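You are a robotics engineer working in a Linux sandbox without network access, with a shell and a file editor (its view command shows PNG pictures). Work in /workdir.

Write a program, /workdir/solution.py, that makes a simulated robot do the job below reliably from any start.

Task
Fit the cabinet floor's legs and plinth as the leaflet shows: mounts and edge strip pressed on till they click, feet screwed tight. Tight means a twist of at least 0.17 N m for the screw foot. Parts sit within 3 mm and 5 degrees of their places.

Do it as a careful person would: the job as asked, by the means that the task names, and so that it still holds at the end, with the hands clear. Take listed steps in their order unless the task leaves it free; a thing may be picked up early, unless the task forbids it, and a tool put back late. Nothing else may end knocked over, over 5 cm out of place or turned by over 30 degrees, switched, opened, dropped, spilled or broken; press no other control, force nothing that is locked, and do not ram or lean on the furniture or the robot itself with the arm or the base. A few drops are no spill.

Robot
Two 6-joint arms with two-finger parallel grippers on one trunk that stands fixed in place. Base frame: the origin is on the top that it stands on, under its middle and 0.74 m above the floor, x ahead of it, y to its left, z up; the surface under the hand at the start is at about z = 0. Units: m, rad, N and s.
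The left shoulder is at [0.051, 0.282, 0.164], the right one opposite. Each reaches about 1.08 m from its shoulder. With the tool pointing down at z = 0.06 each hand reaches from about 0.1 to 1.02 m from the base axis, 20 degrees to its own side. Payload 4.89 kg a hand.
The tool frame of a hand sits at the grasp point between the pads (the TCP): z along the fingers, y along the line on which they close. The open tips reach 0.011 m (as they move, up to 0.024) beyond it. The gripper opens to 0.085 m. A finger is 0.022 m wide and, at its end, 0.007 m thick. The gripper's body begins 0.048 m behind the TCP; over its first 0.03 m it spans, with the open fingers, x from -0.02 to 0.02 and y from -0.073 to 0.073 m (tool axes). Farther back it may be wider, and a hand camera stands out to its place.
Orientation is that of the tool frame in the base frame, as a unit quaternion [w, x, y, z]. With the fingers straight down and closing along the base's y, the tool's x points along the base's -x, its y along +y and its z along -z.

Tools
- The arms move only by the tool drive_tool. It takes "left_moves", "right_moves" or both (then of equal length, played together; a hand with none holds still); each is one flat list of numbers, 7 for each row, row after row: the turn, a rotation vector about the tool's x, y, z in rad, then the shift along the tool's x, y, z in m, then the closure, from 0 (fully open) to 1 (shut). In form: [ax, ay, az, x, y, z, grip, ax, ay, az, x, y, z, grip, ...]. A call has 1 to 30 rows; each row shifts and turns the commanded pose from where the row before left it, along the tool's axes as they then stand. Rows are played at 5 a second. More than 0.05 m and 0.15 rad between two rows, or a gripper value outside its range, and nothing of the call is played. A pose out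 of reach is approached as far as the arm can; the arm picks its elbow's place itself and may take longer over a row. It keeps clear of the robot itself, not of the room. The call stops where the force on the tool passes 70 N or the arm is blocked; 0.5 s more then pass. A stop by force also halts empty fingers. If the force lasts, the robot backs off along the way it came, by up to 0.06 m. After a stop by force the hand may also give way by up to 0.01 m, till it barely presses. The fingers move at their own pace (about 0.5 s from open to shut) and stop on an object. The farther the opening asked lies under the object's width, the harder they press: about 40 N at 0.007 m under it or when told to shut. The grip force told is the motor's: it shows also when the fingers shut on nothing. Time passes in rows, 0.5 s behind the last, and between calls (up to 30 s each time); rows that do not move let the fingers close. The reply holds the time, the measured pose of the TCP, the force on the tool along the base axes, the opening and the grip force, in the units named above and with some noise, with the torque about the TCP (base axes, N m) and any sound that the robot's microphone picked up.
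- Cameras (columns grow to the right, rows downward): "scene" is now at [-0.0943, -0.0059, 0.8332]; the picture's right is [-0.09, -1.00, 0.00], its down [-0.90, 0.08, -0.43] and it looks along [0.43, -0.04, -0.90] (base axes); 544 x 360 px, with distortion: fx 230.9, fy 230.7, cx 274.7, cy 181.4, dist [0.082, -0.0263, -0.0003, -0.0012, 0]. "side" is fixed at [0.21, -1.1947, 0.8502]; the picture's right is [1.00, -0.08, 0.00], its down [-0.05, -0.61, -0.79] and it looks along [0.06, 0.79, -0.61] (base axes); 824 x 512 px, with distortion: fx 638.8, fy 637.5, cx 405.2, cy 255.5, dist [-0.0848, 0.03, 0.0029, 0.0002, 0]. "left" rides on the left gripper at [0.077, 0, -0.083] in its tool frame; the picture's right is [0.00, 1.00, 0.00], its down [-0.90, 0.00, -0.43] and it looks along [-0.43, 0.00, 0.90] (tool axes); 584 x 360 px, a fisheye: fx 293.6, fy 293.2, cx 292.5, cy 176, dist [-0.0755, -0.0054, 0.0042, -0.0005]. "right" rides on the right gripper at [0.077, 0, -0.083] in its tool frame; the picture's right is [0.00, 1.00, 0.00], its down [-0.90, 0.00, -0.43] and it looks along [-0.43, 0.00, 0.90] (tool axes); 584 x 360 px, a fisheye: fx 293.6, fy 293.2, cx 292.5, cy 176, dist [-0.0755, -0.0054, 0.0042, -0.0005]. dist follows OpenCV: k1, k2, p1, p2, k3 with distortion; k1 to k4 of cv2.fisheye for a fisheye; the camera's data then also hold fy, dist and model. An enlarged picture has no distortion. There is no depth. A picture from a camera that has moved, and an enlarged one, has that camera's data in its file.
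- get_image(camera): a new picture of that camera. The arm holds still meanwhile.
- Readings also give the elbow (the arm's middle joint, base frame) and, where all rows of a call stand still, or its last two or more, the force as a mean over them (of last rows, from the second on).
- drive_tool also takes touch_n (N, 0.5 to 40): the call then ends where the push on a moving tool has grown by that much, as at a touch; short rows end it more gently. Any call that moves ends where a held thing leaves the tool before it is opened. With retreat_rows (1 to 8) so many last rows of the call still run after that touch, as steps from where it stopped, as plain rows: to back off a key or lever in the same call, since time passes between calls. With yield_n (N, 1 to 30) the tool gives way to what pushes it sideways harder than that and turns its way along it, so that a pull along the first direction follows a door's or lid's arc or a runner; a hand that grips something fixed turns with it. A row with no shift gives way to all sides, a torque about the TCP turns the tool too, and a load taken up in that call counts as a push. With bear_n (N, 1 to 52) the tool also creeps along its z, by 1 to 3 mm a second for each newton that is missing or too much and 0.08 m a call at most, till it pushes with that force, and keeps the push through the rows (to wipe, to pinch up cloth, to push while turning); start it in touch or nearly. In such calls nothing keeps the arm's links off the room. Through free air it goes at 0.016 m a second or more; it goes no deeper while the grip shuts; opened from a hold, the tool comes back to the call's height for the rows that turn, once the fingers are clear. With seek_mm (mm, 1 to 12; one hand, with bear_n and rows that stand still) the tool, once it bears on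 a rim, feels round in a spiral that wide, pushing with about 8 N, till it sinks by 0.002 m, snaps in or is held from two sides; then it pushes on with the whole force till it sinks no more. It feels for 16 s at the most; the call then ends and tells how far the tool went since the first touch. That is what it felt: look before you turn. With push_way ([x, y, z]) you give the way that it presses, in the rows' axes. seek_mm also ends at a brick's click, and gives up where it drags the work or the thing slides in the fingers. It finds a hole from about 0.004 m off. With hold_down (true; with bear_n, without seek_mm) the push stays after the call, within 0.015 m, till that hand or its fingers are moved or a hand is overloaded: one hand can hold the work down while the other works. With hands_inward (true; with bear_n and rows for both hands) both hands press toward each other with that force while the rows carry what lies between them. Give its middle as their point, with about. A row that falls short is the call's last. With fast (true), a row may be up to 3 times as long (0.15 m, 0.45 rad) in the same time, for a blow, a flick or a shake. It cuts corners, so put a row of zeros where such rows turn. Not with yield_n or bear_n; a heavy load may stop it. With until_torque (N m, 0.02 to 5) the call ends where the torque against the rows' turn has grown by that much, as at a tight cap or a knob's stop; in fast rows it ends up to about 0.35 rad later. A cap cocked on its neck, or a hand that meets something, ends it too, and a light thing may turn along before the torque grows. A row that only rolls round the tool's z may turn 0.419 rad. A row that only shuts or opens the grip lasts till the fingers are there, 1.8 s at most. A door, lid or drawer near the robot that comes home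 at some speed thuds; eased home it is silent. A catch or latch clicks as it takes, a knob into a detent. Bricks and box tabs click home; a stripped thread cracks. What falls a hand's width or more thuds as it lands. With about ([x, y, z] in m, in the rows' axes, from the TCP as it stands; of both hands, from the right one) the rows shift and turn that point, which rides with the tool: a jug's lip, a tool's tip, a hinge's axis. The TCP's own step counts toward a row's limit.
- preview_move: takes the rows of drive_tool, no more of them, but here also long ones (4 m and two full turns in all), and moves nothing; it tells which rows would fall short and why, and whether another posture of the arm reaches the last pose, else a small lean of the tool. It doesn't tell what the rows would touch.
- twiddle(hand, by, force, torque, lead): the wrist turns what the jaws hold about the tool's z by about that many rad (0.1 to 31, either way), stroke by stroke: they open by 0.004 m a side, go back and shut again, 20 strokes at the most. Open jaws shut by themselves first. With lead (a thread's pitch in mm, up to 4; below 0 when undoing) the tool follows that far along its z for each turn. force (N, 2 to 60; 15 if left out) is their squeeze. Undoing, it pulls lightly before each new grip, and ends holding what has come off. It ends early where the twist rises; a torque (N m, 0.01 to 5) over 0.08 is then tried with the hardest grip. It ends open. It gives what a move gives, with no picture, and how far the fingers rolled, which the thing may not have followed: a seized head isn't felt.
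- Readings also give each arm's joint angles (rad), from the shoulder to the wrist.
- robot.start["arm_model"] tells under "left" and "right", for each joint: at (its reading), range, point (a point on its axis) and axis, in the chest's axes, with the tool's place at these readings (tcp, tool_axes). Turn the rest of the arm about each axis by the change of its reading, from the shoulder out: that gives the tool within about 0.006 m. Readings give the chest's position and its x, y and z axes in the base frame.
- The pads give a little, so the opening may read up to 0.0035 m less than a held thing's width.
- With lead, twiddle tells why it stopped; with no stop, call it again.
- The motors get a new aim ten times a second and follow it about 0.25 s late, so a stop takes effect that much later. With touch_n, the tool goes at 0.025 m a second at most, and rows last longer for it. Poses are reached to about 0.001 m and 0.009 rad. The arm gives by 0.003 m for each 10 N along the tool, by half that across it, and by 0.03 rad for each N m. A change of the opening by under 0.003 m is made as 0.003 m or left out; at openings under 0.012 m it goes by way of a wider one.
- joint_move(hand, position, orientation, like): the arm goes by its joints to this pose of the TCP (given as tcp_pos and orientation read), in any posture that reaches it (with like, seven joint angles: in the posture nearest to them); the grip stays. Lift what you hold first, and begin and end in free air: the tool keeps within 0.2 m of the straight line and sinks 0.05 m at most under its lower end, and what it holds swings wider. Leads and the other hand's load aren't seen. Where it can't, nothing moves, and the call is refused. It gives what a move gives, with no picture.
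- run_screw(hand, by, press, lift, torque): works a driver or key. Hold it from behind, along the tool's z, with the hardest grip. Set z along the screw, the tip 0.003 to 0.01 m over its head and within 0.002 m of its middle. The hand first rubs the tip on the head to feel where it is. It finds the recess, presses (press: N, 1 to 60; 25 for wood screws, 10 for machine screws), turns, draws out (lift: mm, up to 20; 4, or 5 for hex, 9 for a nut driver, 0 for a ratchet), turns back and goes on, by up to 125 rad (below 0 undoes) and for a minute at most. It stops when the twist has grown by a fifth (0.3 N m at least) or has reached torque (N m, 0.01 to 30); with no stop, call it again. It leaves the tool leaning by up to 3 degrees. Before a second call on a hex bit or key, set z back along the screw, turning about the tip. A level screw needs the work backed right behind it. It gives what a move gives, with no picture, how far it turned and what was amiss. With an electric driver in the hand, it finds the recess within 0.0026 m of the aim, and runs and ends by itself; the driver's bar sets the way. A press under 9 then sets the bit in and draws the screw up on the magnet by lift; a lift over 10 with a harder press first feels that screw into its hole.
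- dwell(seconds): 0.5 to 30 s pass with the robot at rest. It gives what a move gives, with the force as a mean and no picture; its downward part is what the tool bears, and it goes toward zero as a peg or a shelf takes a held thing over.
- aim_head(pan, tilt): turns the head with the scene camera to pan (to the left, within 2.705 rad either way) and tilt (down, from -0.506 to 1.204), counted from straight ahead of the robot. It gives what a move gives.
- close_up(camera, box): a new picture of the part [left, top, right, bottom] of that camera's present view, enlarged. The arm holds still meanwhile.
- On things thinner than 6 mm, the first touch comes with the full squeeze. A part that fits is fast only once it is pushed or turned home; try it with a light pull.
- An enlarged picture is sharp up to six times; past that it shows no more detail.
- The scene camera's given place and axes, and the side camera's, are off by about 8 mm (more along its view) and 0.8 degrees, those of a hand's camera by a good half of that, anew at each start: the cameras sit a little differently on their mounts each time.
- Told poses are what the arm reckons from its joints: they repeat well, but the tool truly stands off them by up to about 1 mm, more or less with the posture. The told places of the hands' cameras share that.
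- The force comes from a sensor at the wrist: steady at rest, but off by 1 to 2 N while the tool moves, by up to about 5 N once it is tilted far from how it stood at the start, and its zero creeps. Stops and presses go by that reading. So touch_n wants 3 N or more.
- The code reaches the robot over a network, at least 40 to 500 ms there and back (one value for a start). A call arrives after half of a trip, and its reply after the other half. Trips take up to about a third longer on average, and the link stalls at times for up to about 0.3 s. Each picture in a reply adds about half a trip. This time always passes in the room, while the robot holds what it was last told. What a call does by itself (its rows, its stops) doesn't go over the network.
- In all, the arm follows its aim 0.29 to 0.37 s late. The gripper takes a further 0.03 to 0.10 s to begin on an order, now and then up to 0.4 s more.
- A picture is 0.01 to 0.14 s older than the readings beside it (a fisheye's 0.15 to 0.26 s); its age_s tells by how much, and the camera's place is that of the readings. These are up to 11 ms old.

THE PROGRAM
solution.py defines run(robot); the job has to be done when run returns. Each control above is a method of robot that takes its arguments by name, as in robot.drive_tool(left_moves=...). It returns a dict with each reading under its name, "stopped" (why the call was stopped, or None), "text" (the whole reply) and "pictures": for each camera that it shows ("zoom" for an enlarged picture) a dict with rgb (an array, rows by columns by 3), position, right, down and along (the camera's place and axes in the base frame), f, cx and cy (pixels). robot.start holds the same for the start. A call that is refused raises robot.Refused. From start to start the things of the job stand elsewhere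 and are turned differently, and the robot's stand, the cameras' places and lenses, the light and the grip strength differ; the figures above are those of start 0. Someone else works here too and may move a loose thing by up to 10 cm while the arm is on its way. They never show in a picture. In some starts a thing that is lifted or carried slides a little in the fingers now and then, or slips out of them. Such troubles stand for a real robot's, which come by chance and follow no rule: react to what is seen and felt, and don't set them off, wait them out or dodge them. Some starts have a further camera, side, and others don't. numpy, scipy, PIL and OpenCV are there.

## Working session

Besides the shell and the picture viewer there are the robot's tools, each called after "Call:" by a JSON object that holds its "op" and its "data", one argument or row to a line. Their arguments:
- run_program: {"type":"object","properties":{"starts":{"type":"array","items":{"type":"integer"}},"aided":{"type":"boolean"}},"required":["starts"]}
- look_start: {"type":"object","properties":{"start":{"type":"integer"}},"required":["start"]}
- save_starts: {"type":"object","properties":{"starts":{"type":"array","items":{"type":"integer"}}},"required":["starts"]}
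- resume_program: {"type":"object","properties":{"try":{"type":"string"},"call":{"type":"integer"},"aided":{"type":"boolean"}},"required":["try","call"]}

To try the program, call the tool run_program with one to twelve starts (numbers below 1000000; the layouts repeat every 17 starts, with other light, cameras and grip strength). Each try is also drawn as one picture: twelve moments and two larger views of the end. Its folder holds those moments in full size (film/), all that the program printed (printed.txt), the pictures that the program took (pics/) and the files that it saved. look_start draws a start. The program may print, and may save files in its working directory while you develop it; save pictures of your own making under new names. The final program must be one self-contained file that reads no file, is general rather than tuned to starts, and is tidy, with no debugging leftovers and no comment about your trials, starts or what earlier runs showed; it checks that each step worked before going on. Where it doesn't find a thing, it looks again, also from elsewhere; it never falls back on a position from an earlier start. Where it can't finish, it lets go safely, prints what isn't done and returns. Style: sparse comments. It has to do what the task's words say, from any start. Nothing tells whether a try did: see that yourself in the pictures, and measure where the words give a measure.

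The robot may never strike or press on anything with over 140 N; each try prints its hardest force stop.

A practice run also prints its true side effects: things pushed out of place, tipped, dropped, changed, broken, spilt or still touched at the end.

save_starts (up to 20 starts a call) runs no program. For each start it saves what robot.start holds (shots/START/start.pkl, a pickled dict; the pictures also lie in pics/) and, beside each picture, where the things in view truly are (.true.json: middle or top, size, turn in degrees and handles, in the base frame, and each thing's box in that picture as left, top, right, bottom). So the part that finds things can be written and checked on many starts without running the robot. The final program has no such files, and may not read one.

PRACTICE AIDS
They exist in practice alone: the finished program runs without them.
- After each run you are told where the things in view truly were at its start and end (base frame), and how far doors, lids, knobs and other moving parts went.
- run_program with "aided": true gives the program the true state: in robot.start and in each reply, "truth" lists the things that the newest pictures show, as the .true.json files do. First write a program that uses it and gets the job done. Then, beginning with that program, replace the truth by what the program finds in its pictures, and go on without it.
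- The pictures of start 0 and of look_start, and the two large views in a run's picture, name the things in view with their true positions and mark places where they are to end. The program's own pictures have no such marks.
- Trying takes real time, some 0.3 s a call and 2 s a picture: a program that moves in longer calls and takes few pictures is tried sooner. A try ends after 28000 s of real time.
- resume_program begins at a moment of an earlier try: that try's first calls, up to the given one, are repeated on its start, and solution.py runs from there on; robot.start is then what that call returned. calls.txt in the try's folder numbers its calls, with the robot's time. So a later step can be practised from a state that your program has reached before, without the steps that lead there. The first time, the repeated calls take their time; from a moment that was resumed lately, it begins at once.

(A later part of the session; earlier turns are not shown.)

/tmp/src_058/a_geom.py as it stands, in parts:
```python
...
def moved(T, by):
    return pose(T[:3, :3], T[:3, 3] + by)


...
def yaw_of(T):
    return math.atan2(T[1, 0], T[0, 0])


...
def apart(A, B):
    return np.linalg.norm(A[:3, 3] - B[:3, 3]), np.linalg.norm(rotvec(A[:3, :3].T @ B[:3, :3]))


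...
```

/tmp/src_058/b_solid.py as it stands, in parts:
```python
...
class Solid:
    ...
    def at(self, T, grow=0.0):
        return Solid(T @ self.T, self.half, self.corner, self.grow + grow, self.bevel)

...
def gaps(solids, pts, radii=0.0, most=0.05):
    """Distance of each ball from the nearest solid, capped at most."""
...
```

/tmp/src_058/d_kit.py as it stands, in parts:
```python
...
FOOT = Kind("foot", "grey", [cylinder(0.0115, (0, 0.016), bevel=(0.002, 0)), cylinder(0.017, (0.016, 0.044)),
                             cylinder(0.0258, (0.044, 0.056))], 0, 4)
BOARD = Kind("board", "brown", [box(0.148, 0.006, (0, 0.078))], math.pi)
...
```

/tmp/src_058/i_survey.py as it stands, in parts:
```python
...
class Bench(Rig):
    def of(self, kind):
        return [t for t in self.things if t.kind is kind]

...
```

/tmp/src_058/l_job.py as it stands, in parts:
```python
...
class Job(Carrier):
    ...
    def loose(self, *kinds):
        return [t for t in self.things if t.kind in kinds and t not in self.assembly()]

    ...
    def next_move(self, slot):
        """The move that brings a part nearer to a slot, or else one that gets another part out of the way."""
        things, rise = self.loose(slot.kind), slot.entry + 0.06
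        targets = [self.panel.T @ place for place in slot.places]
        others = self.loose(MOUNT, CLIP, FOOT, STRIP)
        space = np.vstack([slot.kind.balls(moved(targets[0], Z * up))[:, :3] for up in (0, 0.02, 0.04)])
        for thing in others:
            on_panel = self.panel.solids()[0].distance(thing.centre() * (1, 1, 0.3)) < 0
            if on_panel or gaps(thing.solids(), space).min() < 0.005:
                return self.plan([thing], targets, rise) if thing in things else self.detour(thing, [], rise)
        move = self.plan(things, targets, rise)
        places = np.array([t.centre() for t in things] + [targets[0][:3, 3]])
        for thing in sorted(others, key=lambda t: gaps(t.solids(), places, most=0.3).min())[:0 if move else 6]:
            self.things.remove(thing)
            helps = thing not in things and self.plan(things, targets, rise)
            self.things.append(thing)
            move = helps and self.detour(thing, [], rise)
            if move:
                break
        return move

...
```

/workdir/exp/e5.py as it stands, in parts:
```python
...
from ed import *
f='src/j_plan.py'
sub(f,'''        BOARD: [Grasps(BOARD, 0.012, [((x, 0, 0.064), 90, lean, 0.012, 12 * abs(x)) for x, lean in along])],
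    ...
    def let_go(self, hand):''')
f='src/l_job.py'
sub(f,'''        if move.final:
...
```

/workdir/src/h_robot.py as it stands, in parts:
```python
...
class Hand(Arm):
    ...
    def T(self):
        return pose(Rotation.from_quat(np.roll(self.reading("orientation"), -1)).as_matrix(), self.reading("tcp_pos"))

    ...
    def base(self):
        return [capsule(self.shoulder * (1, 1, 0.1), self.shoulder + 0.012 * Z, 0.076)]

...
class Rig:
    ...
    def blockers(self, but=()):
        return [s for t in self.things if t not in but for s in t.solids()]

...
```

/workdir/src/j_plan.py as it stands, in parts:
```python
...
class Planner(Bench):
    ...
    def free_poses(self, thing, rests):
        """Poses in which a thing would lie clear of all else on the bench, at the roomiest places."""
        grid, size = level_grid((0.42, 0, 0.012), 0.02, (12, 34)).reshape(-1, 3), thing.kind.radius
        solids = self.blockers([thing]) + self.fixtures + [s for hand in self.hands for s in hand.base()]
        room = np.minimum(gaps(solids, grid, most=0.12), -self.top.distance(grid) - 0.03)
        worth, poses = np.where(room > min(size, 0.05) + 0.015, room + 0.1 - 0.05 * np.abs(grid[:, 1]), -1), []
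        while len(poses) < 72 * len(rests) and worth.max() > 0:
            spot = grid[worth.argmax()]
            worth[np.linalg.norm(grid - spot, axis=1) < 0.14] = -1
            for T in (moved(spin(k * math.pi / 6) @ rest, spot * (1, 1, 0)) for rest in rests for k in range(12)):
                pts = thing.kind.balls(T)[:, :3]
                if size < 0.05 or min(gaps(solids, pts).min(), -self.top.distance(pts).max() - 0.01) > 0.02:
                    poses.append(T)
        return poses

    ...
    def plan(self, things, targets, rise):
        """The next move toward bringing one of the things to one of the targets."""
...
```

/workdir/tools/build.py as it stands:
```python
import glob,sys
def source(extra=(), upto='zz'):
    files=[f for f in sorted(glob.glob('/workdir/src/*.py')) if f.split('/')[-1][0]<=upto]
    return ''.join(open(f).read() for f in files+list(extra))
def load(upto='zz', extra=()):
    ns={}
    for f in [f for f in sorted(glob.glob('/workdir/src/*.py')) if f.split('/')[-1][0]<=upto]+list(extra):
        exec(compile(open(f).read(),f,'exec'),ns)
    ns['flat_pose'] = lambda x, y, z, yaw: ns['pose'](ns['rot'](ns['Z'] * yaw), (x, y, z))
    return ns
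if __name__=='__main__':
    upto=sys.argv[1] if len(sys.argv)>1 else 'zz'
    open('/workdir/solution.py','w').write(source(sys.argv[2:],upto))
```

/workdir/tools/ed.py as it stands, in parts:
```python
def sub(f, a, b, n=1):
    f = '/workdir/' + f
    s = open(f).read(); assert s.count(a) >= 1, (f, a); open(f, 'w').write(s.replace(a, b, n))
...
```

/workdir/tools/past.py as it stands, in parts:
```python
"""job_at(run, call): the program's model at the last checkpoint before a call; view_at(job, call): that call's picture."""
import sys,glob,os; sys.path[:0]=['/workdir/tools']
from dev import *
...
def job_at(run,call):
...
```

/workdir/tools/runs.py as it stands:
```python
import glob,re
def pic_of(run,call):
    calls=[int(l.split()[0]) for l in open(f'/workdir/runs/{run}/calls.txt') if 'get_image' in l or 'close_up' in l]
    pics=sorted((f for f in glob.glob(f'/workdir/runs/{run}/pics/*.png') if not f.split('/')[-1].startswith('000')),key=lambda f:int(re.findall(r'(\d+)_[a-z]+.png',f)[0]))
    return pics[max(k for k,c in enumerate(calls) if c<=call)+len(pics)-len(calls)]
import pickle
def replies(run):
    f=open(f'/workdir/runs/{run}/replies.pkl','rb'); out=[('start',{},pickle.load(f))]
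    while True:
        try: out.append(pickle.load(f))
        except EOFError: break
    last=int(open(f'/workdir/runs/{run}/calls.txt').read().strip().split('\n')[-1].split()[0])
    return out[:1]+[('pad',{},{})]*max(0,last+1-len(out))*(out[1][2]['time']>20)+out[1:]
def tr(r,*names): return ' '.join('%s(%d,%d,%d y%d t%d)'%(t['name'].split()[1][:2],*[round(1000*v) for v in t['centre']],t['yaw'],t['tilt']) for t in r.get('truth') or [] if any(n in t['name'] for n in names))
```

```bash
cd /workdir && cat > /tmp/e2.py <<'EOF'
import sys; sys.path[:0]=['/workdir/tools']
from ed import *
sub('src/l_job.py','''        for thing in sorted(others, key=lambda t: gaps(t.solids(), places, most=0.3).min())[:0 if move else 6]:
''','''        nearest = sorted(others, key=lambda t: gaps(t.solids(), places, most=0.3).min())[:6]
        for thing in [] if move else nearest + self.loose(BOARD):
''')
sub('src/j_plan.py','''        solids = self.blockers([thing]) + self.fixtures + [s for hand in self.hands for s in hand.base()]
''','''        bases = [s.at(np.eye(4), 0.09 * (thing.kind is BOARD)) for hand in self.hands for s in hand.base()]
        solids = self.blockers([thing]) + self.fixtures + bases
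''')
EOF
python /tmp/e2.py; sed -n 1,30p src/b_solid.py; cat > exp/w3.py <<'EOF'
import sys,time; sys.path[:0]=['/workdir/tools']
from past import *
np.set_printoptions(precision=3,suppress=True,linewidth=170)
for run,call in ('058_start131',418),('056_start117',400),('057_start121',300):
  s=job_at(run,call)
  foot=s.loose(FOOT)[0]; T0=foot.kind.rests[0]
  for f in s.loose(FOOT)[1:]: s.things.remove(f)
  slot=[k for k in s.feet if not k.part][0]
  b=s.of(BOARD)[0]; B0=b.T
  for x,y in (0.1,0.6),(0.15,0.58):
    b.T=B0
    foot.T=moved(T0,np.array([x,y,0])); t=time.process_time()
    for n in range(2):
      m=s.next_move(slot)
      print(run,x,y,m and (m.hand.side,m.thing.kind.name,m.final,round(m.cost,1),m.target[:3,3],round(math.degrees(yaw_of(m.target)))),round(time.process_time()-t,1),flush=True)
      if not m or m.final: break
      m.thing.T=m.target
    m=s.plan([b],[s.panel.T@p for p in s.board.places],0.0865); print('   board',m and (m.hand.side,m.final,round(m.cost,1)))
EOF
OMP_NUM_THREADS=1 timeout 560 python exp/w3.py
```

```text
# ---------------------------------------------------------------- solids

class Solid:
    """A box with rounded upright edges; a cylinder and a capsule are special cases."""

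    def __init__(self, T, half, corner=0.0, grow=0.0, bevel=(0.0, 0.0)):
        self.T, self.half, self.corner, self.grow, self.bevel = T, np.array(half, float), corner, grow, bevel
        self.reach = np.abs(T[:3, :3]) @ self.half + grow

    def at(self, T, grow=0.0):
        return Solid(T @ self.T, self.half, self.corner, self.grow + grow, self.bevel)

    def distance(self, pts):
        d = np.abs((pts - self.T[:3, 3]) @ self.T[:3, :3]) - self.half
        x, y, z = d[..., 0] + self.corner, d[..., 1] + self.corner, d[..., 2]
        r = np.hypot(np.maximum(x, 0), np.maximum(y, 0)) + np.minimum(np.maximum(x, y), 0) - self.corner
        return np.hypot(np.maximum(r, 0), np.maximum(z, 0)) + np.minimum(np.maximum(r, z), 0) - self.grow

    def corners(self, n=32):
        a = (np.arange(n if self.corner else 4) + 0.5) * 2 * math.pi / (n if self.corner else 4)
        way = np.column_stack([np.cos(a), np.sin(a)])
        core, h = np.sign(way) * (self.half[:2] - self.corner), self.half[2]
        levels = []
        for sign, bevel in zip((-1, 1), self.bevel):
            levels += [(self.corner - bevel, sign * h)] + [(self.corner, sign * (h - bevel))] * (bevel > 0)
        return apply(self.T, np.vstack([np.column_stack([core + r * way, np.full(len(a), z)]) for r, z in levels]))

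    def edges(self, spacing):
058_start131 0.1 0.6 ('left', 'board', False, np.float64(16.1), array([0.58, 0.42, 0.  ]), 0) 2.2
058_start131 0.1 0.6 ('left', 'foot', True, np.float64(1.9), array([0.277, 0.256, 0.053]), -105) 2.4
   board ('left', True, np.float64(1.1))
058_start131 0.15 0.58 ('left', 'board', False, np.float64(16.1), array([0.58, 0.42, 0.  ]), 0) 2.2
058_start131 0.15 0.58 ('left', 'foot', True, np.float64(1.8), array([0.277, 0.256, 0.053]), -105) 2.4
   board ('left', True, np.float64(1.1))
056_start117 0.1 0.6 ('left', 'board', False, np.float64(16.1), array([0.54, 0.46, 0.  ]), -30) 2.2
056_start117 0.1 0.6 ('left', 'foot', True, np.float64(1.8), array([0.227, 0.089, 0.056]), -150) 2.5
   board ('left', True, np.float64(1.1))
056_start117 0.15 0.58 ('left', 'board', False, np.float64(16.1), array([0.54, 0.46, 0.  ]), -30) 2.2
056_start117 0.15 0.58 ('left', 'foot', True, np.float64(1.8), array([0.227, 0.089, 0.056]), -135) 2.5
   board ('left', True, np.float64(1.1))
057_start121 0.1 0.6 ('right', 'board', False, np.float64(16.0), array([ 0.5 , -0.24,  0.  ]), -60) 2.1
057_start121 0.1 0.6 ('left', 'foot', True, np.float64(1.9), array([0.214, 0.265, 0.055]), -160) 2.3
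   board ('right', True, np.float64(1.0))
057_start121 0.15 0.58 ('right', 'board', False, np.float64(16.0), array([ 0.5 , -0.24,  0.  ]), -60) 2.1
057_start121 0.15 0.58 ('left', 'foot', True, np.float64(1.9), array([0.214, 0.265, 0.055]), -145) 2.3
   board ('right', True, np.float64(1.0))
```

```bash
cd /workdir && echo /workdir/runs/058_start131/ck_410.pkl > exp/resume.txt && python tools/build.py zz exp/dbg.py
```

```text
(no output)
```

Call:
{"op": "resume_program", "data": {
  "try": "058_start131",
  "call": 410,
  "aided": true
}}

```text
start 131: the program ran to its end; ended at 1013 s after 125 calls; force stops 0; side effects: none; picture: runs/059_start131/film.png
truly, at the start (base frame, m): cabinet floor panel middle [0.33, 0.15, 0.012], turned -90.0 degrees; plinth clip middle [0.511, 0.425, 0.015], turned -34.0 degrees; plinth clip middle [0.047, -0.116, 0.015], turned 84.0 degrees; plinth board middle [0.34, 0.36, 0.047], turned 0.0 degrees; leg mount middle [0.255, 0.44, 0.044], turned -90.0 degrees; screw foot middle [0.146, 0.522, 0.028], turned -165.0 degrees; leg mount middle [0.469, -0.246, 0.02], turned -100.0 degrees; screw foot middle [0.34, -0.299, 0.028], turned 30.0 degrees; leg mount middle [0.147, 0.176, 0.02], turned -23.0 degrees; screw foot middle [0.406, 0.524, 0.028], turned -165.0 degrees; leg mount middle [0.437, -0.183, 0.02], turned -37.0 degrees; screw foot middle [0.345, -0.225, 0.036], turned -90.0 degrees; plinth edge strip middle [0.327, -0.058, 0.008], turned 0.0 degrees; leaflet middle [0.622, 0.08, 0.133], turned -92.0 degrees
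truly, at the end (base frame, m): cabinet floor panel middle [0.329, 0.15, 0.012], turned -90.0 degrees; plinth clip middle [0.262, 0.256, 0.041], turned -91.0 degrees; plinth clip middle [0.261, 0.046, 0.041], turned -91.0 degrees; plinth board middle [0.237, 0.151, 0.069], turned -90.0 degrees; leg mount middle [0.381, 0.045, 0.041], turned 89.0 degrees; screw foot middle [0.277, 0.256, 0.083], turned -105.0 degrees; leg mount middle [0.277, 0.256, 0.041], turned -91.0 degrees; screw foot middle [0.381, 0.256, 0.083], turned 86.0 degrees; leg mount middle [0.277, 0.046, 0.041], turned -91.0 degrees; screw foot middle [0.381, 0.045, 0.083], turned 134.0 degrees; leg mount middle [0.381, 0.256, 0.041], turned -91.0 degrees; screw foot middle [0.277, 0.046, 0.083], turned -72.0 degrees; plinth edge strip middle [0.237, 0.151, 0.103], turned 90.0 degrees
Setback: a foot is not where it was
All parts are fitted.
```

```bash
cd /workdir && cat > exp/x2.py <<'EOF'

_plan = Job.plan
def plan(s, things, targets, rise):
    b = s.of(BOARD)
    if things[0].kind is FOOT and b and apart(b[0].T, s.homes[BOARD])[0] < 0.02: return None
    return _plan(s, things, targets, rise)
Job.plan = plan
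EOF
python tools/build.py zz exp/dbg.py exp/x2.py; grep -E "next_move|SETBACK|inspect|fill" runs/059_start131/log.txt | head -20
```

```text
    0 #410 fill ======== mount True loose 0 
    0 #410 fill ======== mount True loose 0 
    0 #410 fill ======== mount True loose 0 
    0 #410 fill ======== mount True loose 0 
    0 #410 fill ======== clip True loose 0 
    0 #410 fill ======== clip True loose 0 
    0 #410 fill ======== foot True loose 0 
    0 #410 fill ======== foot True loose 0 
    0 #410 fill ======== foot True loose 0 
    0 #410 next_move left foot (145.3,521.5,27.2) cost 3.7 w51 lean 43,43 FINAL to (277.1,256.3,53.3) [2.3s]
  794 #414 inspect SETBACK a foot is not where it was
  794 #414 take SETBACK a foot is not where it was
  796 #416 next_move left foot (180.0,583.5,27.7) cost 3.8 w51 lean 43,43 FINAL to (277.1,256.3,53.3) 
  803 #418 inspect err (-0.4,0.6,-0.7) yaw 0.0 tilt 0.1/0 
  907 #468 fill ======== foot True loose 0 [6.5s]
  907 #468 next_move left board (340.3,360.8,45.5) cost 1.0 w12 lean 0,0 FINAL to (238.4,151.5,27.2) 
  910 #470 inspect err (0.3,0.5,-1.5) yaw 0.1 tilt 0.4/0 
  944 #492 fill ======== board True loose 0 [3.3s]
  944 #492 next_move left strip (326.2,-57.6,6.9) cost 1.8 w18 lean 0,6 FINAL to (233.2,151.0,92.3) 
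  951 #495 inspect err (-0.2,1.0,-1.1) yaw 0.2 tilt 0.2/0 
```

Call:
{"op": "resume_program", "data": {
  "try": "058_start131",
  "call": 410,
  "aided": true
}}

```text
start 131: the program ran to its end; ended at 1048 s after 148 calls; force stops 0; side effects: none; picture: runs/060_start131/film.png
truly, at the start (base frame, m): cabinet floor panel middle [0.33, 0.15, 0.012], turned -90.0 degrees; plinth clip middle [0.511, 0.425, 0.015], turned -34.0 degrees; plinth clip middle [0.047, -0.116, 0.015], turned 84.0 degrees; plinth board middle [0.34, 0.36, 0.047], turned 0.0 degrees; leg mount middle [0.255, 0.44, 0.044], turned -90.0 degrees; screw foot middle [0.146, 0.522, 0.028], turned -165.0 degrees; leg mount middle [0.469, -0.246, 0.02], turned -100.0 degrees; screw foot middle [0.34, -0.299, 0.028], turned 30.0 degrees; leg mount middle [0.147, 0.176, 0.02], turned -23.0 degrees; screw foot middle [0.406, 0.524, 0.028], turned -165.0 degrees; leg mount middle [0.437, -0.183, 0.02], turned -37.0 degrees; screw foot middle [0.345, -0.225, 0.036], turned -90.0 degrees; plinth edge strip middle [0.327, -0.058, 0.008], turned 0.0 degrees; leaflet middle [0.622, 0.08, 0.133], turned -92.0 degrees
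truly, at the end (base frame, m): cabinet floor panel middle [0.329, 0.15, 0.012], turned -90.0 degrees; plinth clip middle [0.262, 0.255, 0.041], turned -91.0 degrees; plinth clip middle [0.262, 0.045, 0.041], turned -91.0 degrees; plinth board middle [0.237, 0.151, 0.069], turned -90.0 degrees; leg mount middle [0.381, 0.045, 0.041], turned 89.0 degrees; screw foot middle [0.277, 0.255, 0.083], turned 89.0 degrees; leg mount middle [0.277, 0.255, 0.041], turned -91.0 degrees; screw foot middle [0.381, 0.255, 0.083], turned 87.0 degrees; leg mount middle [0.277, 0.045, 0.041], turned -91.0 degrees; screw foot middle [0.381, 0.045, 0.083], turned 134.0 degrees; leg mount middle [0.381, 0.255, 0.041], turned -91.0 degrees; screw foot middle [0.277, 0.045, 0.083], turned -72.0 degrees; plinth edge strip middle [0.237, 0.151, 0.103], turned 90.0 degrees
Setback: a foot was not gripped well
All parts are fitted.
```

```bash
cd /workdir && grep -vE "^ +[0-9]+ #[0-9]+      [lr] \{'bear_n|look " runs/060_start131/log.txt | sed -n 10,60p | cut -c1-210
```

```text
    0 #410 next_move left board (340.3,360.8,45.5) cost 16.0 w12 lean 0,0 detour to (500.0,540.0,0.0) 
  787 #412 inspect err (0.3,0.6,-1.5) yaw 0.1 tilt 0.4/0 
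  792 #414      l {'touch_n': 6} 13 p (340.5,360.1,82.0) F [0.5, -0.8, -0.6] T [0.1, 0.09, 0.02] gap 0.026 q5 2.871  
  795 #416 take True gap 12.1 
  798 #418 check_hold 0.84 err (0.3,0.1,-0.1) yaw -0.1 tilt 0.5/1 hold (0.3,0.2,74.7) 
  802 #420      l {'touch_n': 4} 13 p (500.4,539.2,74.3) F [0.4, -0.8, -1.1] T [-0.03, -0.08, -0.01] gap 0.0121 q5 2.058  stopped in row 13 (left hand): the force on the tool changed by as much as was asked; th
  812 #427 review board True err (-0.5,0.6,-0.5) yaw -0.1 tilt 0.2/0 z [0. 0. 1.] 
  812 #427 inspect err (-0.5,0.6,-0.5) yaw -0.1 tilt 0.2/0 
  812 #427 next_move left foot (145.3,521.5,27.2) cost 2.2 w51 lean 28,28 FINAL to (277.1,256.3,53.3) 
  817 #429 inspect err (-0.3,-0.1,-2.1) yaw 0.0 tilt 0.3/0 
  822 #431      l {'touch_n': 6} 13 p (150.6,522.7,54.6) F [0.8, -1.6, -1.2] T [0.18, 0.21, -0.13] gap 0.066 q5 -0.916  
  824 #433 take SETBACK a foot was not gripped well
  831 #438 review foot False err (-34.3,-61.1,-2.1) yaw 0.0 tilt 0.3/0 z [0. 0. 1.] 
  833 #440 search foot True 
  833 #440 next_move left foot (180.1,582.7,27.5) cost 1.8 w51 lean 15,15 FINAL to (277.1,256.3,53.3) 
  836 #442 inspect err (1.1,0.7,-2.0) yaw 0.0 tilt 0.1/0 
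  840 #444      l {'touch_n': 6} 13 p (183.5,584.6,54.8) F [0.2, -0.6, -1.1] T [0.09, 0.09, -0.02] gap 0.066 q5 -1.351  
  844 #446 take True gap 51.7 
  849 #448 follow_panel True err (0.2,0.4,-1.7) yaw -0.1 tilt 0.2/0 at (329.2,150.4,19.3) -90.1 
  852 #449      l {'touch_n': 6} 7 p (277.9,253.2,151.7) F [0.3, -0.8, -1.1] T [0.11, 0.01, 0.06] gap 0.0517 q5 -1.627  
  857 #450 watch from (122.6,195.7,-47.7) in tool 
  857 #452 follow_panel True err (0.3,0.6,-1.2) yaw -0.1 tilt 0.2/0 at (329.4,150.6,19.8) -90.1 
  857 #452 check_hold 0.80 err (-0.5,0.3,-1.8) yaw 0.0 tilt 1.5/0 hold (3.5,-0.3,56.8) 
  859 #455 follow_panel True err (0.3,0.7,-1.2) yaw -0.1 tilt 0.1/0 at (329.4,150.7,19.8) -90.1 
  859 #455 check_hold 0.80 err (0.1,0.7,-1.9) yaw 0.0 tilt 0.8/1 hold (3.1,-0.6,57.0) 
  862 #457      l {'touch_n': 4} 4 p (276.6,252.4,124.9) F [0.3, -0.1, -0.7] T [0.0, 0.02, 0.05] gap 0.0517 q5 -1.621  
  862 #457 lower (14.0) 
  862 #457 drop_in True h (14.0) 
  866 #460 follow_panel True err (0.2,0.5,-1.3) yaw -0.1 tilt 0.4/0 at (329.3,150.5,19.7) -90.1 
  879 #464 follow_panel True err (-0.5,0.8,-1.8) yaw -0.0 tilt 0.4/0 at (328.6,150.8,19.2) -90.0 
  883 #466      l {'touch_n': 6} 13 p (276.4,254.7,123.4) F [0.5, -1.2, -0.8] T [0.16, 0.09, 0.03] gap 0.066 q5 2.866  
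  890 #468 stroke False turned 5.8 
  892 #469      l {} 1 p (276.8,255.0,120.0) F [0.8, 0.0, -1.0] T [0.0, 0.11, 0.02] gap 0.064 q5 -2.955 HEARD snap 
  904 #473 stroke False turned 11.7 
  919 #479 stroke False turned 17.7 
  936 #488 stroke True turned 18.6 
  940 #491 follow_panel True err (-0.1,0.9,-2.2) yaw 0.2 tilt 0.1/0 at (328.9,150.9,18.8) -89.8 
  940 #491 fill ======== foot True loose 0 [5.7s]
  940 #491 next_move left board (499.5,539.6,38.5) cost 1.0 w12 lean 0,0 FINAL to (238.7,150.7,27.2) 
  943 #493 inspect err (-0.5,0.6,-0.7) yaw -0.1 tilt 0.2/0 
  948 #495      l {'touch_n': 6} 13 p (499.2,539.9,74.9) F [0.9, -0.3, -0.9] T [0.03, 0.13, 0.02] gap 0.0255 q5 2.047  
  951 #497 take True gap 12.1 
  954 #499 follow_panel True err (-0.3,1.2,-1.7) yaw 0.1 tilt 0.3/0 at (328.6,151.2,19.3) -89.9 
  957 #500      l {'touch_n': 6} 7 p (238.7,150.5,155.0) F [0.6, -0.9, -2.3] T [0.11, 0.09, 0.04] gap 0.0121 q5 2.133  
  960 #501 watch from (-16.3,-303.3,-256.7) in tool 
  960 #503 follow_panel True err (-0.8,1.0,-1.4) yaw 0.0 tilt 0.2/0 at (328.2,150.9,19.6) -90.0 
  960 #503 check_hold 0.92 err (-0.5,0.2,-1.2) yaw 0.2 tilt 0.2/0 hold (-0.4,0.2,76.2) 
  963 #506 follow_panel True err (-0.3,0.9,-1.1) yaw 0.1 tilt 0.4/0 at (328.7,150.8,19.9) -89.9 
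  963 #506 check_hold 0.86 err (-0.6,0.7,-1.3) yaw 0.2 tilt 0.7/0 hold (-0.4,0.2,76.8) 
  968 #508      l {'touch_n': 5} 12 p (238.5,150.1,104.5) F [-0.7, -0.8, -0.9] T [0.2, -0.02, 0.07] gap 0.0121 q5 2.131  stopped in row 12 (left hand): the force on the tool changed by as much as was asked; the
  968 #508 lower (-0.0) 
```

```bash
cd /workdir && OMP_NUM_THREADS=1 python exp/r12.py 058 059 060; grep -E "XBUG|true_up False" runs/058_*/log.txt | cut -c1-200; for f in runs/058_*/printed.txt; do echo $f: $(sort $f | uniq -c | tr '\n' ';'); done | cut -c1-330; grep -B6 -A3 "take SETBACK the fingers met" runs/058_start131/log.txt runs/058_start142/log.txt | cut -c1-260
```

```text
058_start145 board [ 1.9 -1.5] strip [ 1.9 -1.5] est [ 1.2 -1.4  0.9]
13 [-0.13 -1.57 -0.14 -1.73 -0.15 -1.43] [0.76 0.26 0.74 0.31 0.55 0.23] 0.42 0.84
runs/058_start103/log.txt: 1488 #649 true_up False fl(229,-171,12 t0) cl(111,-212,41 t1) cl(315,-261,41 t1) bo(209,-261,69 t1) mo(319,-246,41 t0) mo(139,-96,41 t0) mo(343,-145,41 t0) mo(114,-197,41 t0
runs/058_start103/log.txt: 1538 #674 true_up False fl(228,-172,12 t0) cl(111,-212,41 t1) cl(315,-261,41 t1) bo(207,-261,69 t1) mo(319,-247,41 t0) mo(138,-97,41 t0) mo(343,-145,41 t0) mo(114,-198,41 t0
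runs/058_start126/log.txt: 1124 #562 true_up False fl(310,-110,12 t0) cl(402,-26,41 t0) cl(195,-61,41 t1) bo(295,-19,69 t0) mo(422,-144,41 t0) mo(405,-41,41 t0) mo(198,-76,41 t0) mo(214,-178,41 t0) ed
runs/058_start135/log.txt: 1084 #522 true_up False fl(287,15,12 t0) cl(391,-54,42 t6) cl(181,-50,42 t6) bo(286,-79,67 t7) mo(183,68,41 t0) mo(393,65,41 t0) mo(181,-36,41 t0) mo(392,-39,41 t0) ed(286,-
runs/058_start135/log.txt: 1126 #544 true_up False fl(287,14,12 t0) cl(391,-55,41 t1) cl(181,-51,41 t1) bo(285,-77,69 t1) mo(183,68,41 t0) mo(393,65,41 t0) mo(181,-36,41 t0) mo(392,-39,41 t0) ed(285,-
runs/058_start142/log.txt: 1256 #536 true_up False fl(303,-64,12 t0) cl(368,42,41 t1) cl(371,-168,41 t0) bo(394,-63,69 t0) mo(353,42,41 t0) mo(356,-168,41 t0) mo(249,41,41 t0) mo(252,-169,41 t0) ed(39
runs/058_start103/printed.txt: 1 All parts are fitted.;
runs/058_start126/printed.txt: 1 All parts are fitted.; 1 Setback: the right arm was held up (stopped in row 5 (right hand): the held thing left the tool; the commanded pose is now the measured one);
runs/058_start131/printed.txt: 1 Not done: a foot is not fitted; a board is not fitted; a strip is not fitted; 1 Setback: a foot is not where it was; 1 Setback: the fingers met something on the way to a mount; 9 Setback: the left arm found no free way; 1 Setback: the left arm was held up (stopped in row 25 (left hand): the held 
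runs/058_start132/printed.txt: 1 All parts are fitted.;
runs/058_start133/printed.txt: 1 All parts are fitted.;
runs/058_start134/printed.txt: 1 All parts are fitted.; 1 Setback: the right arm was held up (stopped in row 4 (right hand): the held thing left the tool; the commanded pose is now the measured one);
runs/058_start135/printed.txt: 1 All parts are fitted.;
runs/058_start138/printed.txt: 1 All parts are fitted.; 1 Setback: the right arm was held up (stopped in row 5 (right hand): the held thing left the tool; the commanded pose is now the measured one);
runs/058_start140/printed.txt: 1 All parts are fitted.; 1 Setback: the left arm was held up (stopped in row 5 (left hand): the held thing left the tool; the commanded pose is now the measured one);
runs/058_start142/printed.txt: 1 All parts are fitted.; 1 Setback: the fingers met something on the way to a mount;
runs/058_start145/printed.txt: 1 All parts are fitted.; 1 Setback: a clip was not gripped well; 1 Setback: the right arm was held up (stopped in row 5 (right hand): the held thing left the tool; the commanded pose is now the measured one);
runs/058_start147/printed.txt: 1 All parts are fitted.;
runs/058_start131/log.txt-  147 #56 look (326.2,-57.4,6.9) True 
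runs/058_start131/log.txt-  153 #59 look (326.2,-57.4,6.9) True 
runs/058_start131/log.txt-  153 #59 review strip True err (-0.5,0.3,-1.1) yaw 0.1 tilt 0.1/0 z [-0. -0.  1.] [2.2s]
runs/058_start131/log.txt-  153 #59 next_move left mount (383.7,52.0,43.6) cost 1.4 w34 lean 15,15 FINAL to (381.9,45.1,19.3) 
runs/058_start131/log.txt-  158 #61 inspect err (-0.1,-0.4,-7.9) yaw 0.3 tilt 0.2/0 
runs/058_start131/log.txt-  163 #63      l {'touch_n': 6} 13 p (387.6,50.2,58.6) F [0.7, -0.6, 0.0] T [0.03, 0.13, -0.03] gap 0.0475 q5 -2.796  stopped in row 13 (left hand): the force on the tool changed by as much as was asked; the commanded pose now l
runs/058_start131/log.txt:  163 #63 take SETBACK the fingers met something on the way to a mount
runs/058_start131/log.txt-  167 #66 look (326.5,-57.7,6.9) True 
runs/058_start131/log.txt-  170 #68 look (326.5,-57.7,6.9) True 
runs/058_start131/log.txt-  174 #70 look (326.5,-57.7,6.9) True 
--
runs/058_start142/log.txt-   55 #20 look (308.6,-58.3,84.6) True 
runs/058_start142/log.txt-   80 #33 look (308.6,-58.3,84.6) True 
runs/058_start142/log.txt-   89 #37 survey pa78(303.9,-63.4,12.2) bo75(289.8,111.2,47.1) le93(600,-78,133.3) bl92(250,234,12.1) bl85(250.5,-432.7,12.3) mo92(108.6,83.2,19.5) mo86(368.6,-282.4,25.3) mo82(247.2,-324.1,33.9) mo76(113.4,282.1,26.8) st72(289.8,-309
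runs/058_start142/log.txt-   89 #37 next_move right mount (113.4,282.1,26.8) cost 1.7 w34 lean 17,15 FINAL to (353.8,42.6,21.2) 
runs/058_start142/log.txt-  130 #41 inspect err (1.2,-6.2,7.0) yaw -83.5 tilt 32.1/95 
runs/058_start142/log.txt-  136 #43      r {'touch_n': 6} 13 p (118.8,276.9,52.7) F [-0.5, 0.3, 1.4] T [0.04, -0.09, 0.0] gap 0.0481 q5 -1.073  stopped in row 12 (right hand): the force on the tool changed by as much as was asked; the commanded pose now 
runs/058_start142/log.txt:  136 #43 take SETBACK the fingers met something on the way to a mount
runs/058_start142/log.txt-  140 #46 look (113.2,279.8,27.0) True 
runs/058_start142/log.txt-  144 #48 look (113.2,279.8,27.0) True 
runs/058_start142/log.txt-  144 #48 review mount True err (-0.9,-0.4,1.6) yaw 0.1 tilt 95.3/95 z [-0.7 -0.7 -0.1] 
```

```bash
cd /workdir && sed -n 1,75p runs/058_start131/log.txt | cut -c1-230; sed -n 1,30p runs/058_start142/log.txt | cut -c1-330
```

```text
   50 #21 look (329.1,154.2,76.9) True 
   68 #33 look (329.1,154.2,76.9) True 
  108 #39 look (405.6,524.3,26.8) True 
  114 #41 look (145.0,521.2,27.7) True 
  121 #43 look (145.4,521.3,27.7) True 
  121 #43 survey pa91(329.7,150.1,10.4) bo71(340.3,360.8,45.5) le94(618,84,133.3) bl74(299.4,480.9,12.1) bl70(300.4,-182.3,11.8) mo84(146.3,175.6,19.3) mo83(254.7,439.3,43.3) mo83(437.6,-182.7,19.1) mo77(469.5,-246.2,18.8) st80(32
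  121 #43 next_move left mount (254.7,439.3,43.3) cost 1.6 w34 lean 15,15 FINAL to (381.9,45.1,19.3) 
  127 #45 inspect err (-0.5,0.1,-1.0) yaw 0.1 tilt 0.3/0 
  132 #47      l {'touch_n': 6} 13 p (258.1,439.4,54.5) F [0.5, -1.4, -0.7] T [0.19, 0.1, -0.07] gap 0.0484 q5 -0.597  
  135 #49 take True gap 34.1 
  140 #50      l {} 25 p (379.4,45.9,121.3) F [0.0, 0.2, -0.1] T [-0.04, -0.01, 0.02] gap 0.0255 q5 -2.484  stopped in row 25 (left hand): the held thing left the tool; the commanded pose is now the measured one
  140 #50 seat SETBACK the left arm was held up (stopped in row 25 (left hand): the held thing left the tool; the commanded pose is now the measured one)
  142 #52 look (360.0,40.0,20.0) True 
  142 #52 search mount True 
  145 #54 look (326.2,-57.4,6.9) True 
  147 #56 look (326.2,-57.4,6.9) True 
  153 #59 look (326.2,-57.4,6.9) True 
  153 #59 review strip True err (-0.5,0.3,-1.1) yaw 0.1 tilt 0.1/0 z [-0. -0.  1.] [2.2s]
  153 #59 next_move left mount (383.7,52.0,43.6) cost 1.4 w34 lean 15,15 FINAL to (381.9,45.1,19.3) 
  158 #61 inspect err (-0.1,-0.4,-7.9) yaw 0.3 tilt 0.2/0 
  163 #63      l {'touch_n': 6} 13 p (387.6,50.2,58.6) F [0.7, -0.6, 0.0] T [0.03, 0.13, -0.03] gap 0.0475 q5 -2.796  stopped in row 13 (left hand): the force on the tool changed by as much as was asked; the commanded pose now l
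  163 #63 take SETBACK the fingers met something on the way to a mount
  167 #66 look (326.5,-57.7,6.9) True 
  170 #68 look (326.5,-57.7,6.9) True 
  174 #70 look (326.5,-57.7,6.9) True 
  174 #70 review strip True err (-0.8,0.4,-1.1) yaw 0.1 tilt 0.1/0 z [-0. -0.  1.] [2.4s]
  178 #72 look (383.9,51.6,44.1) True 
  182 #74 look (383.9,51.6,44.1) True 
  182 #74 review mount True err (0.5,0.9,-1.9) yaw 0.6 tilt 32.1/32 z [ 0.5 -0.1  0.8] 
  182 #74 next_move left mount (397.5,49.9,47.1) cost 1.4 w34 lean 17,15 FINAL to (381.9,45.1,19.3) 
  186 #76 inspect err (0.7,0.9,-1.9) yaw 0.5 tilt 32.4/32 
  191 #78      l {'touch_n': 6} 13 p (400.2,49.2,59.6) F [0.0, -1.0, 0.2] T [0.13, 0.0, -0.07] gap 0.0475 q5 0.312  
  194 #80 take True gap 34.1 
  196 #82 follow_panel True err (0.4,0.8,-1.1) yaw 0.1 tilt 0.2/0 at (330.4,150.7,19.9) -89.9 
  198 #83      l {'touch_n': 6} 8 p (378.1,45.3,86.6) F [0.6, -0.1, 0.1] T [0.0, 0.09, 0.03] gap 0.0341 q5 0.656  
  207 #85 watch from (-134.8,-185.9,-55.7) in tool 
  207 #87 follow_panel True err (0.0,0.6,-1.2) yaw 0.1 tilt 0.1/0 at (330.0,150.6,19.8) -89.9 
  207 #87 check_hold 0.92 err (0.1,0.6,-0.9) yaw -0.2 tilt 1.1/1 hold (-0.3,3.8,30.7) 
  209 #90 follow_panel True err (0.2,0.9,-0.8) yaw 0.1 tilt 0.1/0 at (330.2,150.9,20.2) -89.9 
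  209 #90 check_hold 0.87 err (0.3,0.3,-1.0) yaw 0.8 tilt 1.1/1 hold (-0.1,4.0,30.7) 
  212 #92      l {'touch_n': 5} 4 p (378.4,45.5,57.7) F [0.4, -0.7, -0.3] T [0.07, 0.13, 0.05] gap 0.0341 q5 0.649  
  212 #92 lower (6.9) 
  214 #93      l {'bear_n': 10} 5 p (378.7,45.4,51.7) F [-0.2, 0.1, 10.3] T [0.21, 0.31, 0.28] gap 0.0341 q5 0.651  
  216 #94      l {'bear_n': 32} 8 p (379.2,45.2,50.8) F [-3.0, 0.0, 30.1] T [0.43, 0.47, 0.22] gap 0.0341 q5 0.648 HEARD snap 
  220 #97 click_in True h (0.2) 
  226 #102 follow_panel True err (0.4,0.4,-0.9) yaw 0.1 tilt 0.3/0 at (330.4,150.4,20.1) -89.9 
  226 #102 fill ======== mount True loose 0 [9.1s]
  226 #102 next_move left mount (146.3,175.6,19.3) cost 3.3 w34 lean 20,43 detour to (620.0,550.3,11.1) [2.5s]
  232 #104 inspect err (-0.7,-0.5,-0.8) yaw 0.6 tilt 94.6/95 
  237 #106      l {'touch_n': 6} 13 p (143.5,168.7,32.3) F [0.1, -0.7, 0.1] T [0.08, -0.02, 0.02] gap 0.048 q5 2.196  
  240 #108 take True gap 33.7 
  244 #110 check_hold 0.86 err (-0.1,0.1,1.3) yaw 0.6 tilt 30.6/33 hold (0.3,12.8,25.0) 
  249 #112      l {'touch_n': 4} 12 p (620.4,548.1,41.0) F [2.5, -1.1, 0.4] T [0.09, 0.31, -0.2] gap 0.0337 q5 0.738  stopped in row 12 (left hand): the force on the tool changed by as much as was asked; the commanded pose now l
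  252 #115 inspect err (0.1,-0.8,-0.9) yaw 0.3 tilt 32.2/32 
  252 #115 next_move left mount (620.1,541.2,27.1) cost 1.5 w34 lean 17,15 FINAL to (278.6,45.3,19.9) 
  255 #117 inspect err (0.2,-0.7,-1.0) yaw 0.3 tilt 32.3/32 
  260 #119      l {'touch_n': 6} 13 p (619.7,538.8,38.0) F [0.7, -0.4, 0.0] T [0.04, 0.06, 0.03] gap 0.0475 q5 1.241  
  263 #121 take True gap 34.1 
  268 #123 follow_panel True err (-0.3,0.4,-1.0) yaw -0.0 tilt 0.1/0 at (329.8,150.4,20.0) -90.0 
  270 #124      l {'touch_n': 6} 8 p (281.0,46.2,86.0) F [0.9, -0.6, -1.6] T [0.09, 0.19, -0.04] gap 0.0341 q5 0.618  
  277 #125 watch from (178.4,-152.6,-31.2) in tool 
  277 #127 follow_panel True err (-0.2,0.3,-0.5) yaw 0.0 tilt 0.1/0 at (329.8,150.3,20.5) -90.0 
  277 #127 check_hold 0.94 err (0.3,0.4,-0.4) yaw -0.2 tilt 0.1/0 hold (0.1,2.7,30.8) 
  279 #130 follow_panel True err (-0.3,0.3,-0.1) yaw -0.1 tilt 0.1/0 at (329.7,150.3,20.9) -90.1 
  279 #130 check_hold 0.90 err (0.7,0.3,-1.4) yaw -0.1 tilt 1.1/0 hold (0.2,2.8,31.1) 
  282 #132      l {'touch_n': 5} 4 p (280.6,45.3,59.1) F [1.7, 0.2, -0.3] T [0.18, 0.11, -0.04] gap 0.0341 q5 0.597  
  282 #132 lower (7.1) 
  284 #133      l {'bear_n': 10} 5 p (281.1,45.0,51.8) F [-1.5, 0.6, 11.4] T [0.37, 0.17, -0.08] gap 0.0341 q5 0.597  
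  286 #134      l {'bear_n': 32} 8 p (280.8,45.1,50.9) F [-6.6, 3.8, 31.8] T [0.5, 0.35, -0.08] gap 0.0341 q5 0.599 HEARD snap 
  289 #136 click_in True h (-1.0) 
  292 #139 follow_panel True err (-0.2,0.4,-0.6) yaw -0.1 tilt 0.1/0 at (329.8,150.4,20.4) -90.1 
  292 #139 fill ======== mount True loose 0 [4.7s]
  292 #139 next_move left mount (437.6,-182.7,19.1) cost 3.3 w34 lean 20,43 detour to (648.9,405.2,11.1) [2.3s]
  297 #141 inspect err (0.8,1.1,-1.4) yaw 0.6 tilt 95.2/95 
  302 #143      l {'touch_n': 6} 13 p (433.3,-188.0,31.6) F [-0.2, -0.3, 0.2] T [0.02, -0.05, 0.04] gap 0.048 q5 1.899  
   55 #20 look (308.6,-58.3,84.6) True 
   80 #33 look (308.6,-58.3,84.6) True 
   89 #37 survey pa78(303.9,-63.4,12.2) bo75(289.8,111.2,47.1) le93(600,-78,133.3) bl92(250,234,12.1) bl85(250.5,-432.7,12.3) mo92(108.6,83.2,19.5) mo86(368.6,-282.4,25.3) mo82(247.2,-324.1,33.9) mo76(113.4,282.1,26.8) st72(289.8,-309.7,7.8) cl78(546.1,260.4,14.7) cl72(448,-533.8,13.1) fo89(392.8,-392.2,28.1) fo84(104.1,189.1,19
   89 #37 next_move right mount (113.4,282.1,26.8) cost 1.7 w34 lean 17,15 FINAL to (353.8,42.6,21.2) 
  130 #41 inspect err (1.2,-6.2,7.0) yaw -83.5 tilt 32.1/95 
  136 #43      r {'touch_n': 6} 13 p (118.8,276.9,52.7) F [-0.5, 0.3, 1.4] T [0.04, -0.09, 0.0] gap 0.0481 q5 -1.073  stopped in row 12 (right hand): the force on the tool changed by as much as was asked; the commanded pose now 
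  136 #43 take SETBACK the fingers met something on the way to a mount
  140 #46 look (113.2,279.8,27.0) True 
  144 #48 look (113.2,279.8,27.0) True 
  144 #48 review mount True err (-0.9,-0.4,1.6) yaw 0.1 tilt 95.3/95 z [-0.7 -0.7 -0.1] 
  173 #52 look (104.1,189.1,19.6) True [11.7s]
  178 #54 look (104.1,189.1,19.6) True 
  178 #54 review foot True err (-0.4,0.4,-0.1) yaw 0.0 tilt 72.3/73 z [-1.  -0.   0.3] [12.0s]
  178 #54 next_move left mount (109.1,286.6,21.6) cost 4.4 w34 lean 50,46 FINAL to (353.8,42.6,21.2) [2.0s]
  190 #57 inspect err (-0.7,-0.2,0.5) yaw 0.1 tilt 95.3/95 
  196 #59      l {'touch_n': 6} 13 p (99.0,279.9,29.6) F [1.0, 0.8, 1.3] T [-0.18, 0.2, -0.05] gap 0.0485 q5 2.515  
  200 #61 take True gap 33.3 
  209 #64 follow_panel True err (-0.6,-0.8,0.5) yaw 0.1 tilt 0.1/0 at (303.4,-64.8,21.5) 91.1 
  212 #65      l {'touch_n': 6} 8 p (342.7,38.9,87.6) F [1.8, 1.0, 0.5] T [-0.17, 0.23, -0.06] gap 0.0333 q5 -2.107  
  217 #66 watch from (114.7,207.8,-2.4) in tool 
  217 #68 follow_panel True err (-0.3,-0.6,0.4) yaw 0.1 tilt 0.1/0 at (303.7,-64.6,21.4) 91.1 
  217 #68 check_hold 0.89 err (-0.6,0.0,1.4) yaw -0.5 tilt 0.3/0 hold (-2.0,10.5,30.9) 
  220 #71 follow_panel True err (-0.3,-0.5,0.6) yaw 0.1 tilt 0.1/0 at (303.7,-64.5,21.6) 91.1 
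  220 #71 check_hold 0.85 err (-0.5,0.1,0.8) yaw -0.0 tilt 0.2/1 hold (-1.9,10.5,30.9) 
  225 #73      l {'touch_n': 5} 4 p (343.3,39.1,61.1) F [1.6, 1.5, 0.5] T [-0.16, 0.21, -0.08] gap 0.0333 q5 -2.084  stopped in row 4 (left hand): the force on the tool changed by as much as was asked; the commanded pose now li
  225 #73 lower (8.6) 
  227 #74      l {'bear_n': 10} 5 p (343.2,39.5,54.0) F [1.5, 1.7, 6.0] T [-0.13, 0.23, -0.02] gap 0.0333 q5 -2.084  
  230 #75      l {'bear_n': 32} 8 p (342.7,39.5,52.3) F [0.5, 5.8, 31.1] T [0.0, 0.02, 0.07] gap 0.0333 q5 -2.073 HEARD snap 
  235 #78 click_in True h (0.1) 
  243 #83 follow_panel True err (-0.7,-0.4,0.7) yaw 0.1 tilt 0.2/0 at (303.3,-64.4,21.7) 91.1 
```

```bash
cd /workdir && cp -r src /tmp/src_061 && python tools/build.py && grep -n '.\{121,\}' solution.py; wc -l solution.py; grep -nE "open\(|pickle|truth|/workdir|start [0-9]|debug|TODO|import " solution.py; python - <<'EOF'
import ast,re
src=open('/workdir/solution.py').read(); tree=ast.parse(src)
names=set(n.id for n in ast.walk(tree) if isinstance(n,ast.Name) and isinstance(n.ctx,ast.Load))|set(n.attr for n in ast.walk(tree) if isinstance(n,ast.Attribute) and isinstance(n.ctx,ast.Load))
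print('unused defs',[n.name for n in ast.walk(tree) if isinstance(n,(ast.FunctionDef,ast.ClassDef)) and n.name not in names and not n.name.startswith('__')])
print('unused stores',sorted(set(n.id for n in ast.walk(tree) if isinstance(n,ast.Name) and isinstance(n.ctx,ast.Store))-names), sorted(set(n.attr for n in ast.walk(tree) if isinstance(n,ast.Attribute) and isinstance(n.ctx,ast.Store))-names))
print([l.strip() for l in src.split('\n') if '#' in l and '# ---' not in l])
EOF
head -20 solution.py; md5sum solution.py
```

```text
2376 solution.py
1:import math
2:import re
4:import cv2
5:import numpy as np
6:from scipy.spatial.transform import Rotation
unused defs ['run']
unused stores ['_', 'stage'] []
['# The ways in which each thing may lie, the usual ones first.', "# These rims also show against the slab's own side: the panel's brown front and all sides of a block.", '# Each rule takes brightness, redness and yellowness as log ratios, with the bare bench at zero.']
import math
import re

import cv2
import numpy as np
from scipy.spatial.transform import Rotation

X, Y, Z = np.eye(3)


# ---------------------------------------------------------------- geometry

def unit(v):
    v = np.asarray(v, float)
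    return v / np.maximum(np.linalg.norm(v, axis=-1, keepdims=True), 1e-12)


def rot(v):
    return cv2.Rodrigues(np.asarray(v, float).reshape(3, 1))[0]

db2ecfde0237f654735acbfbbd976c4c  solution.py
```

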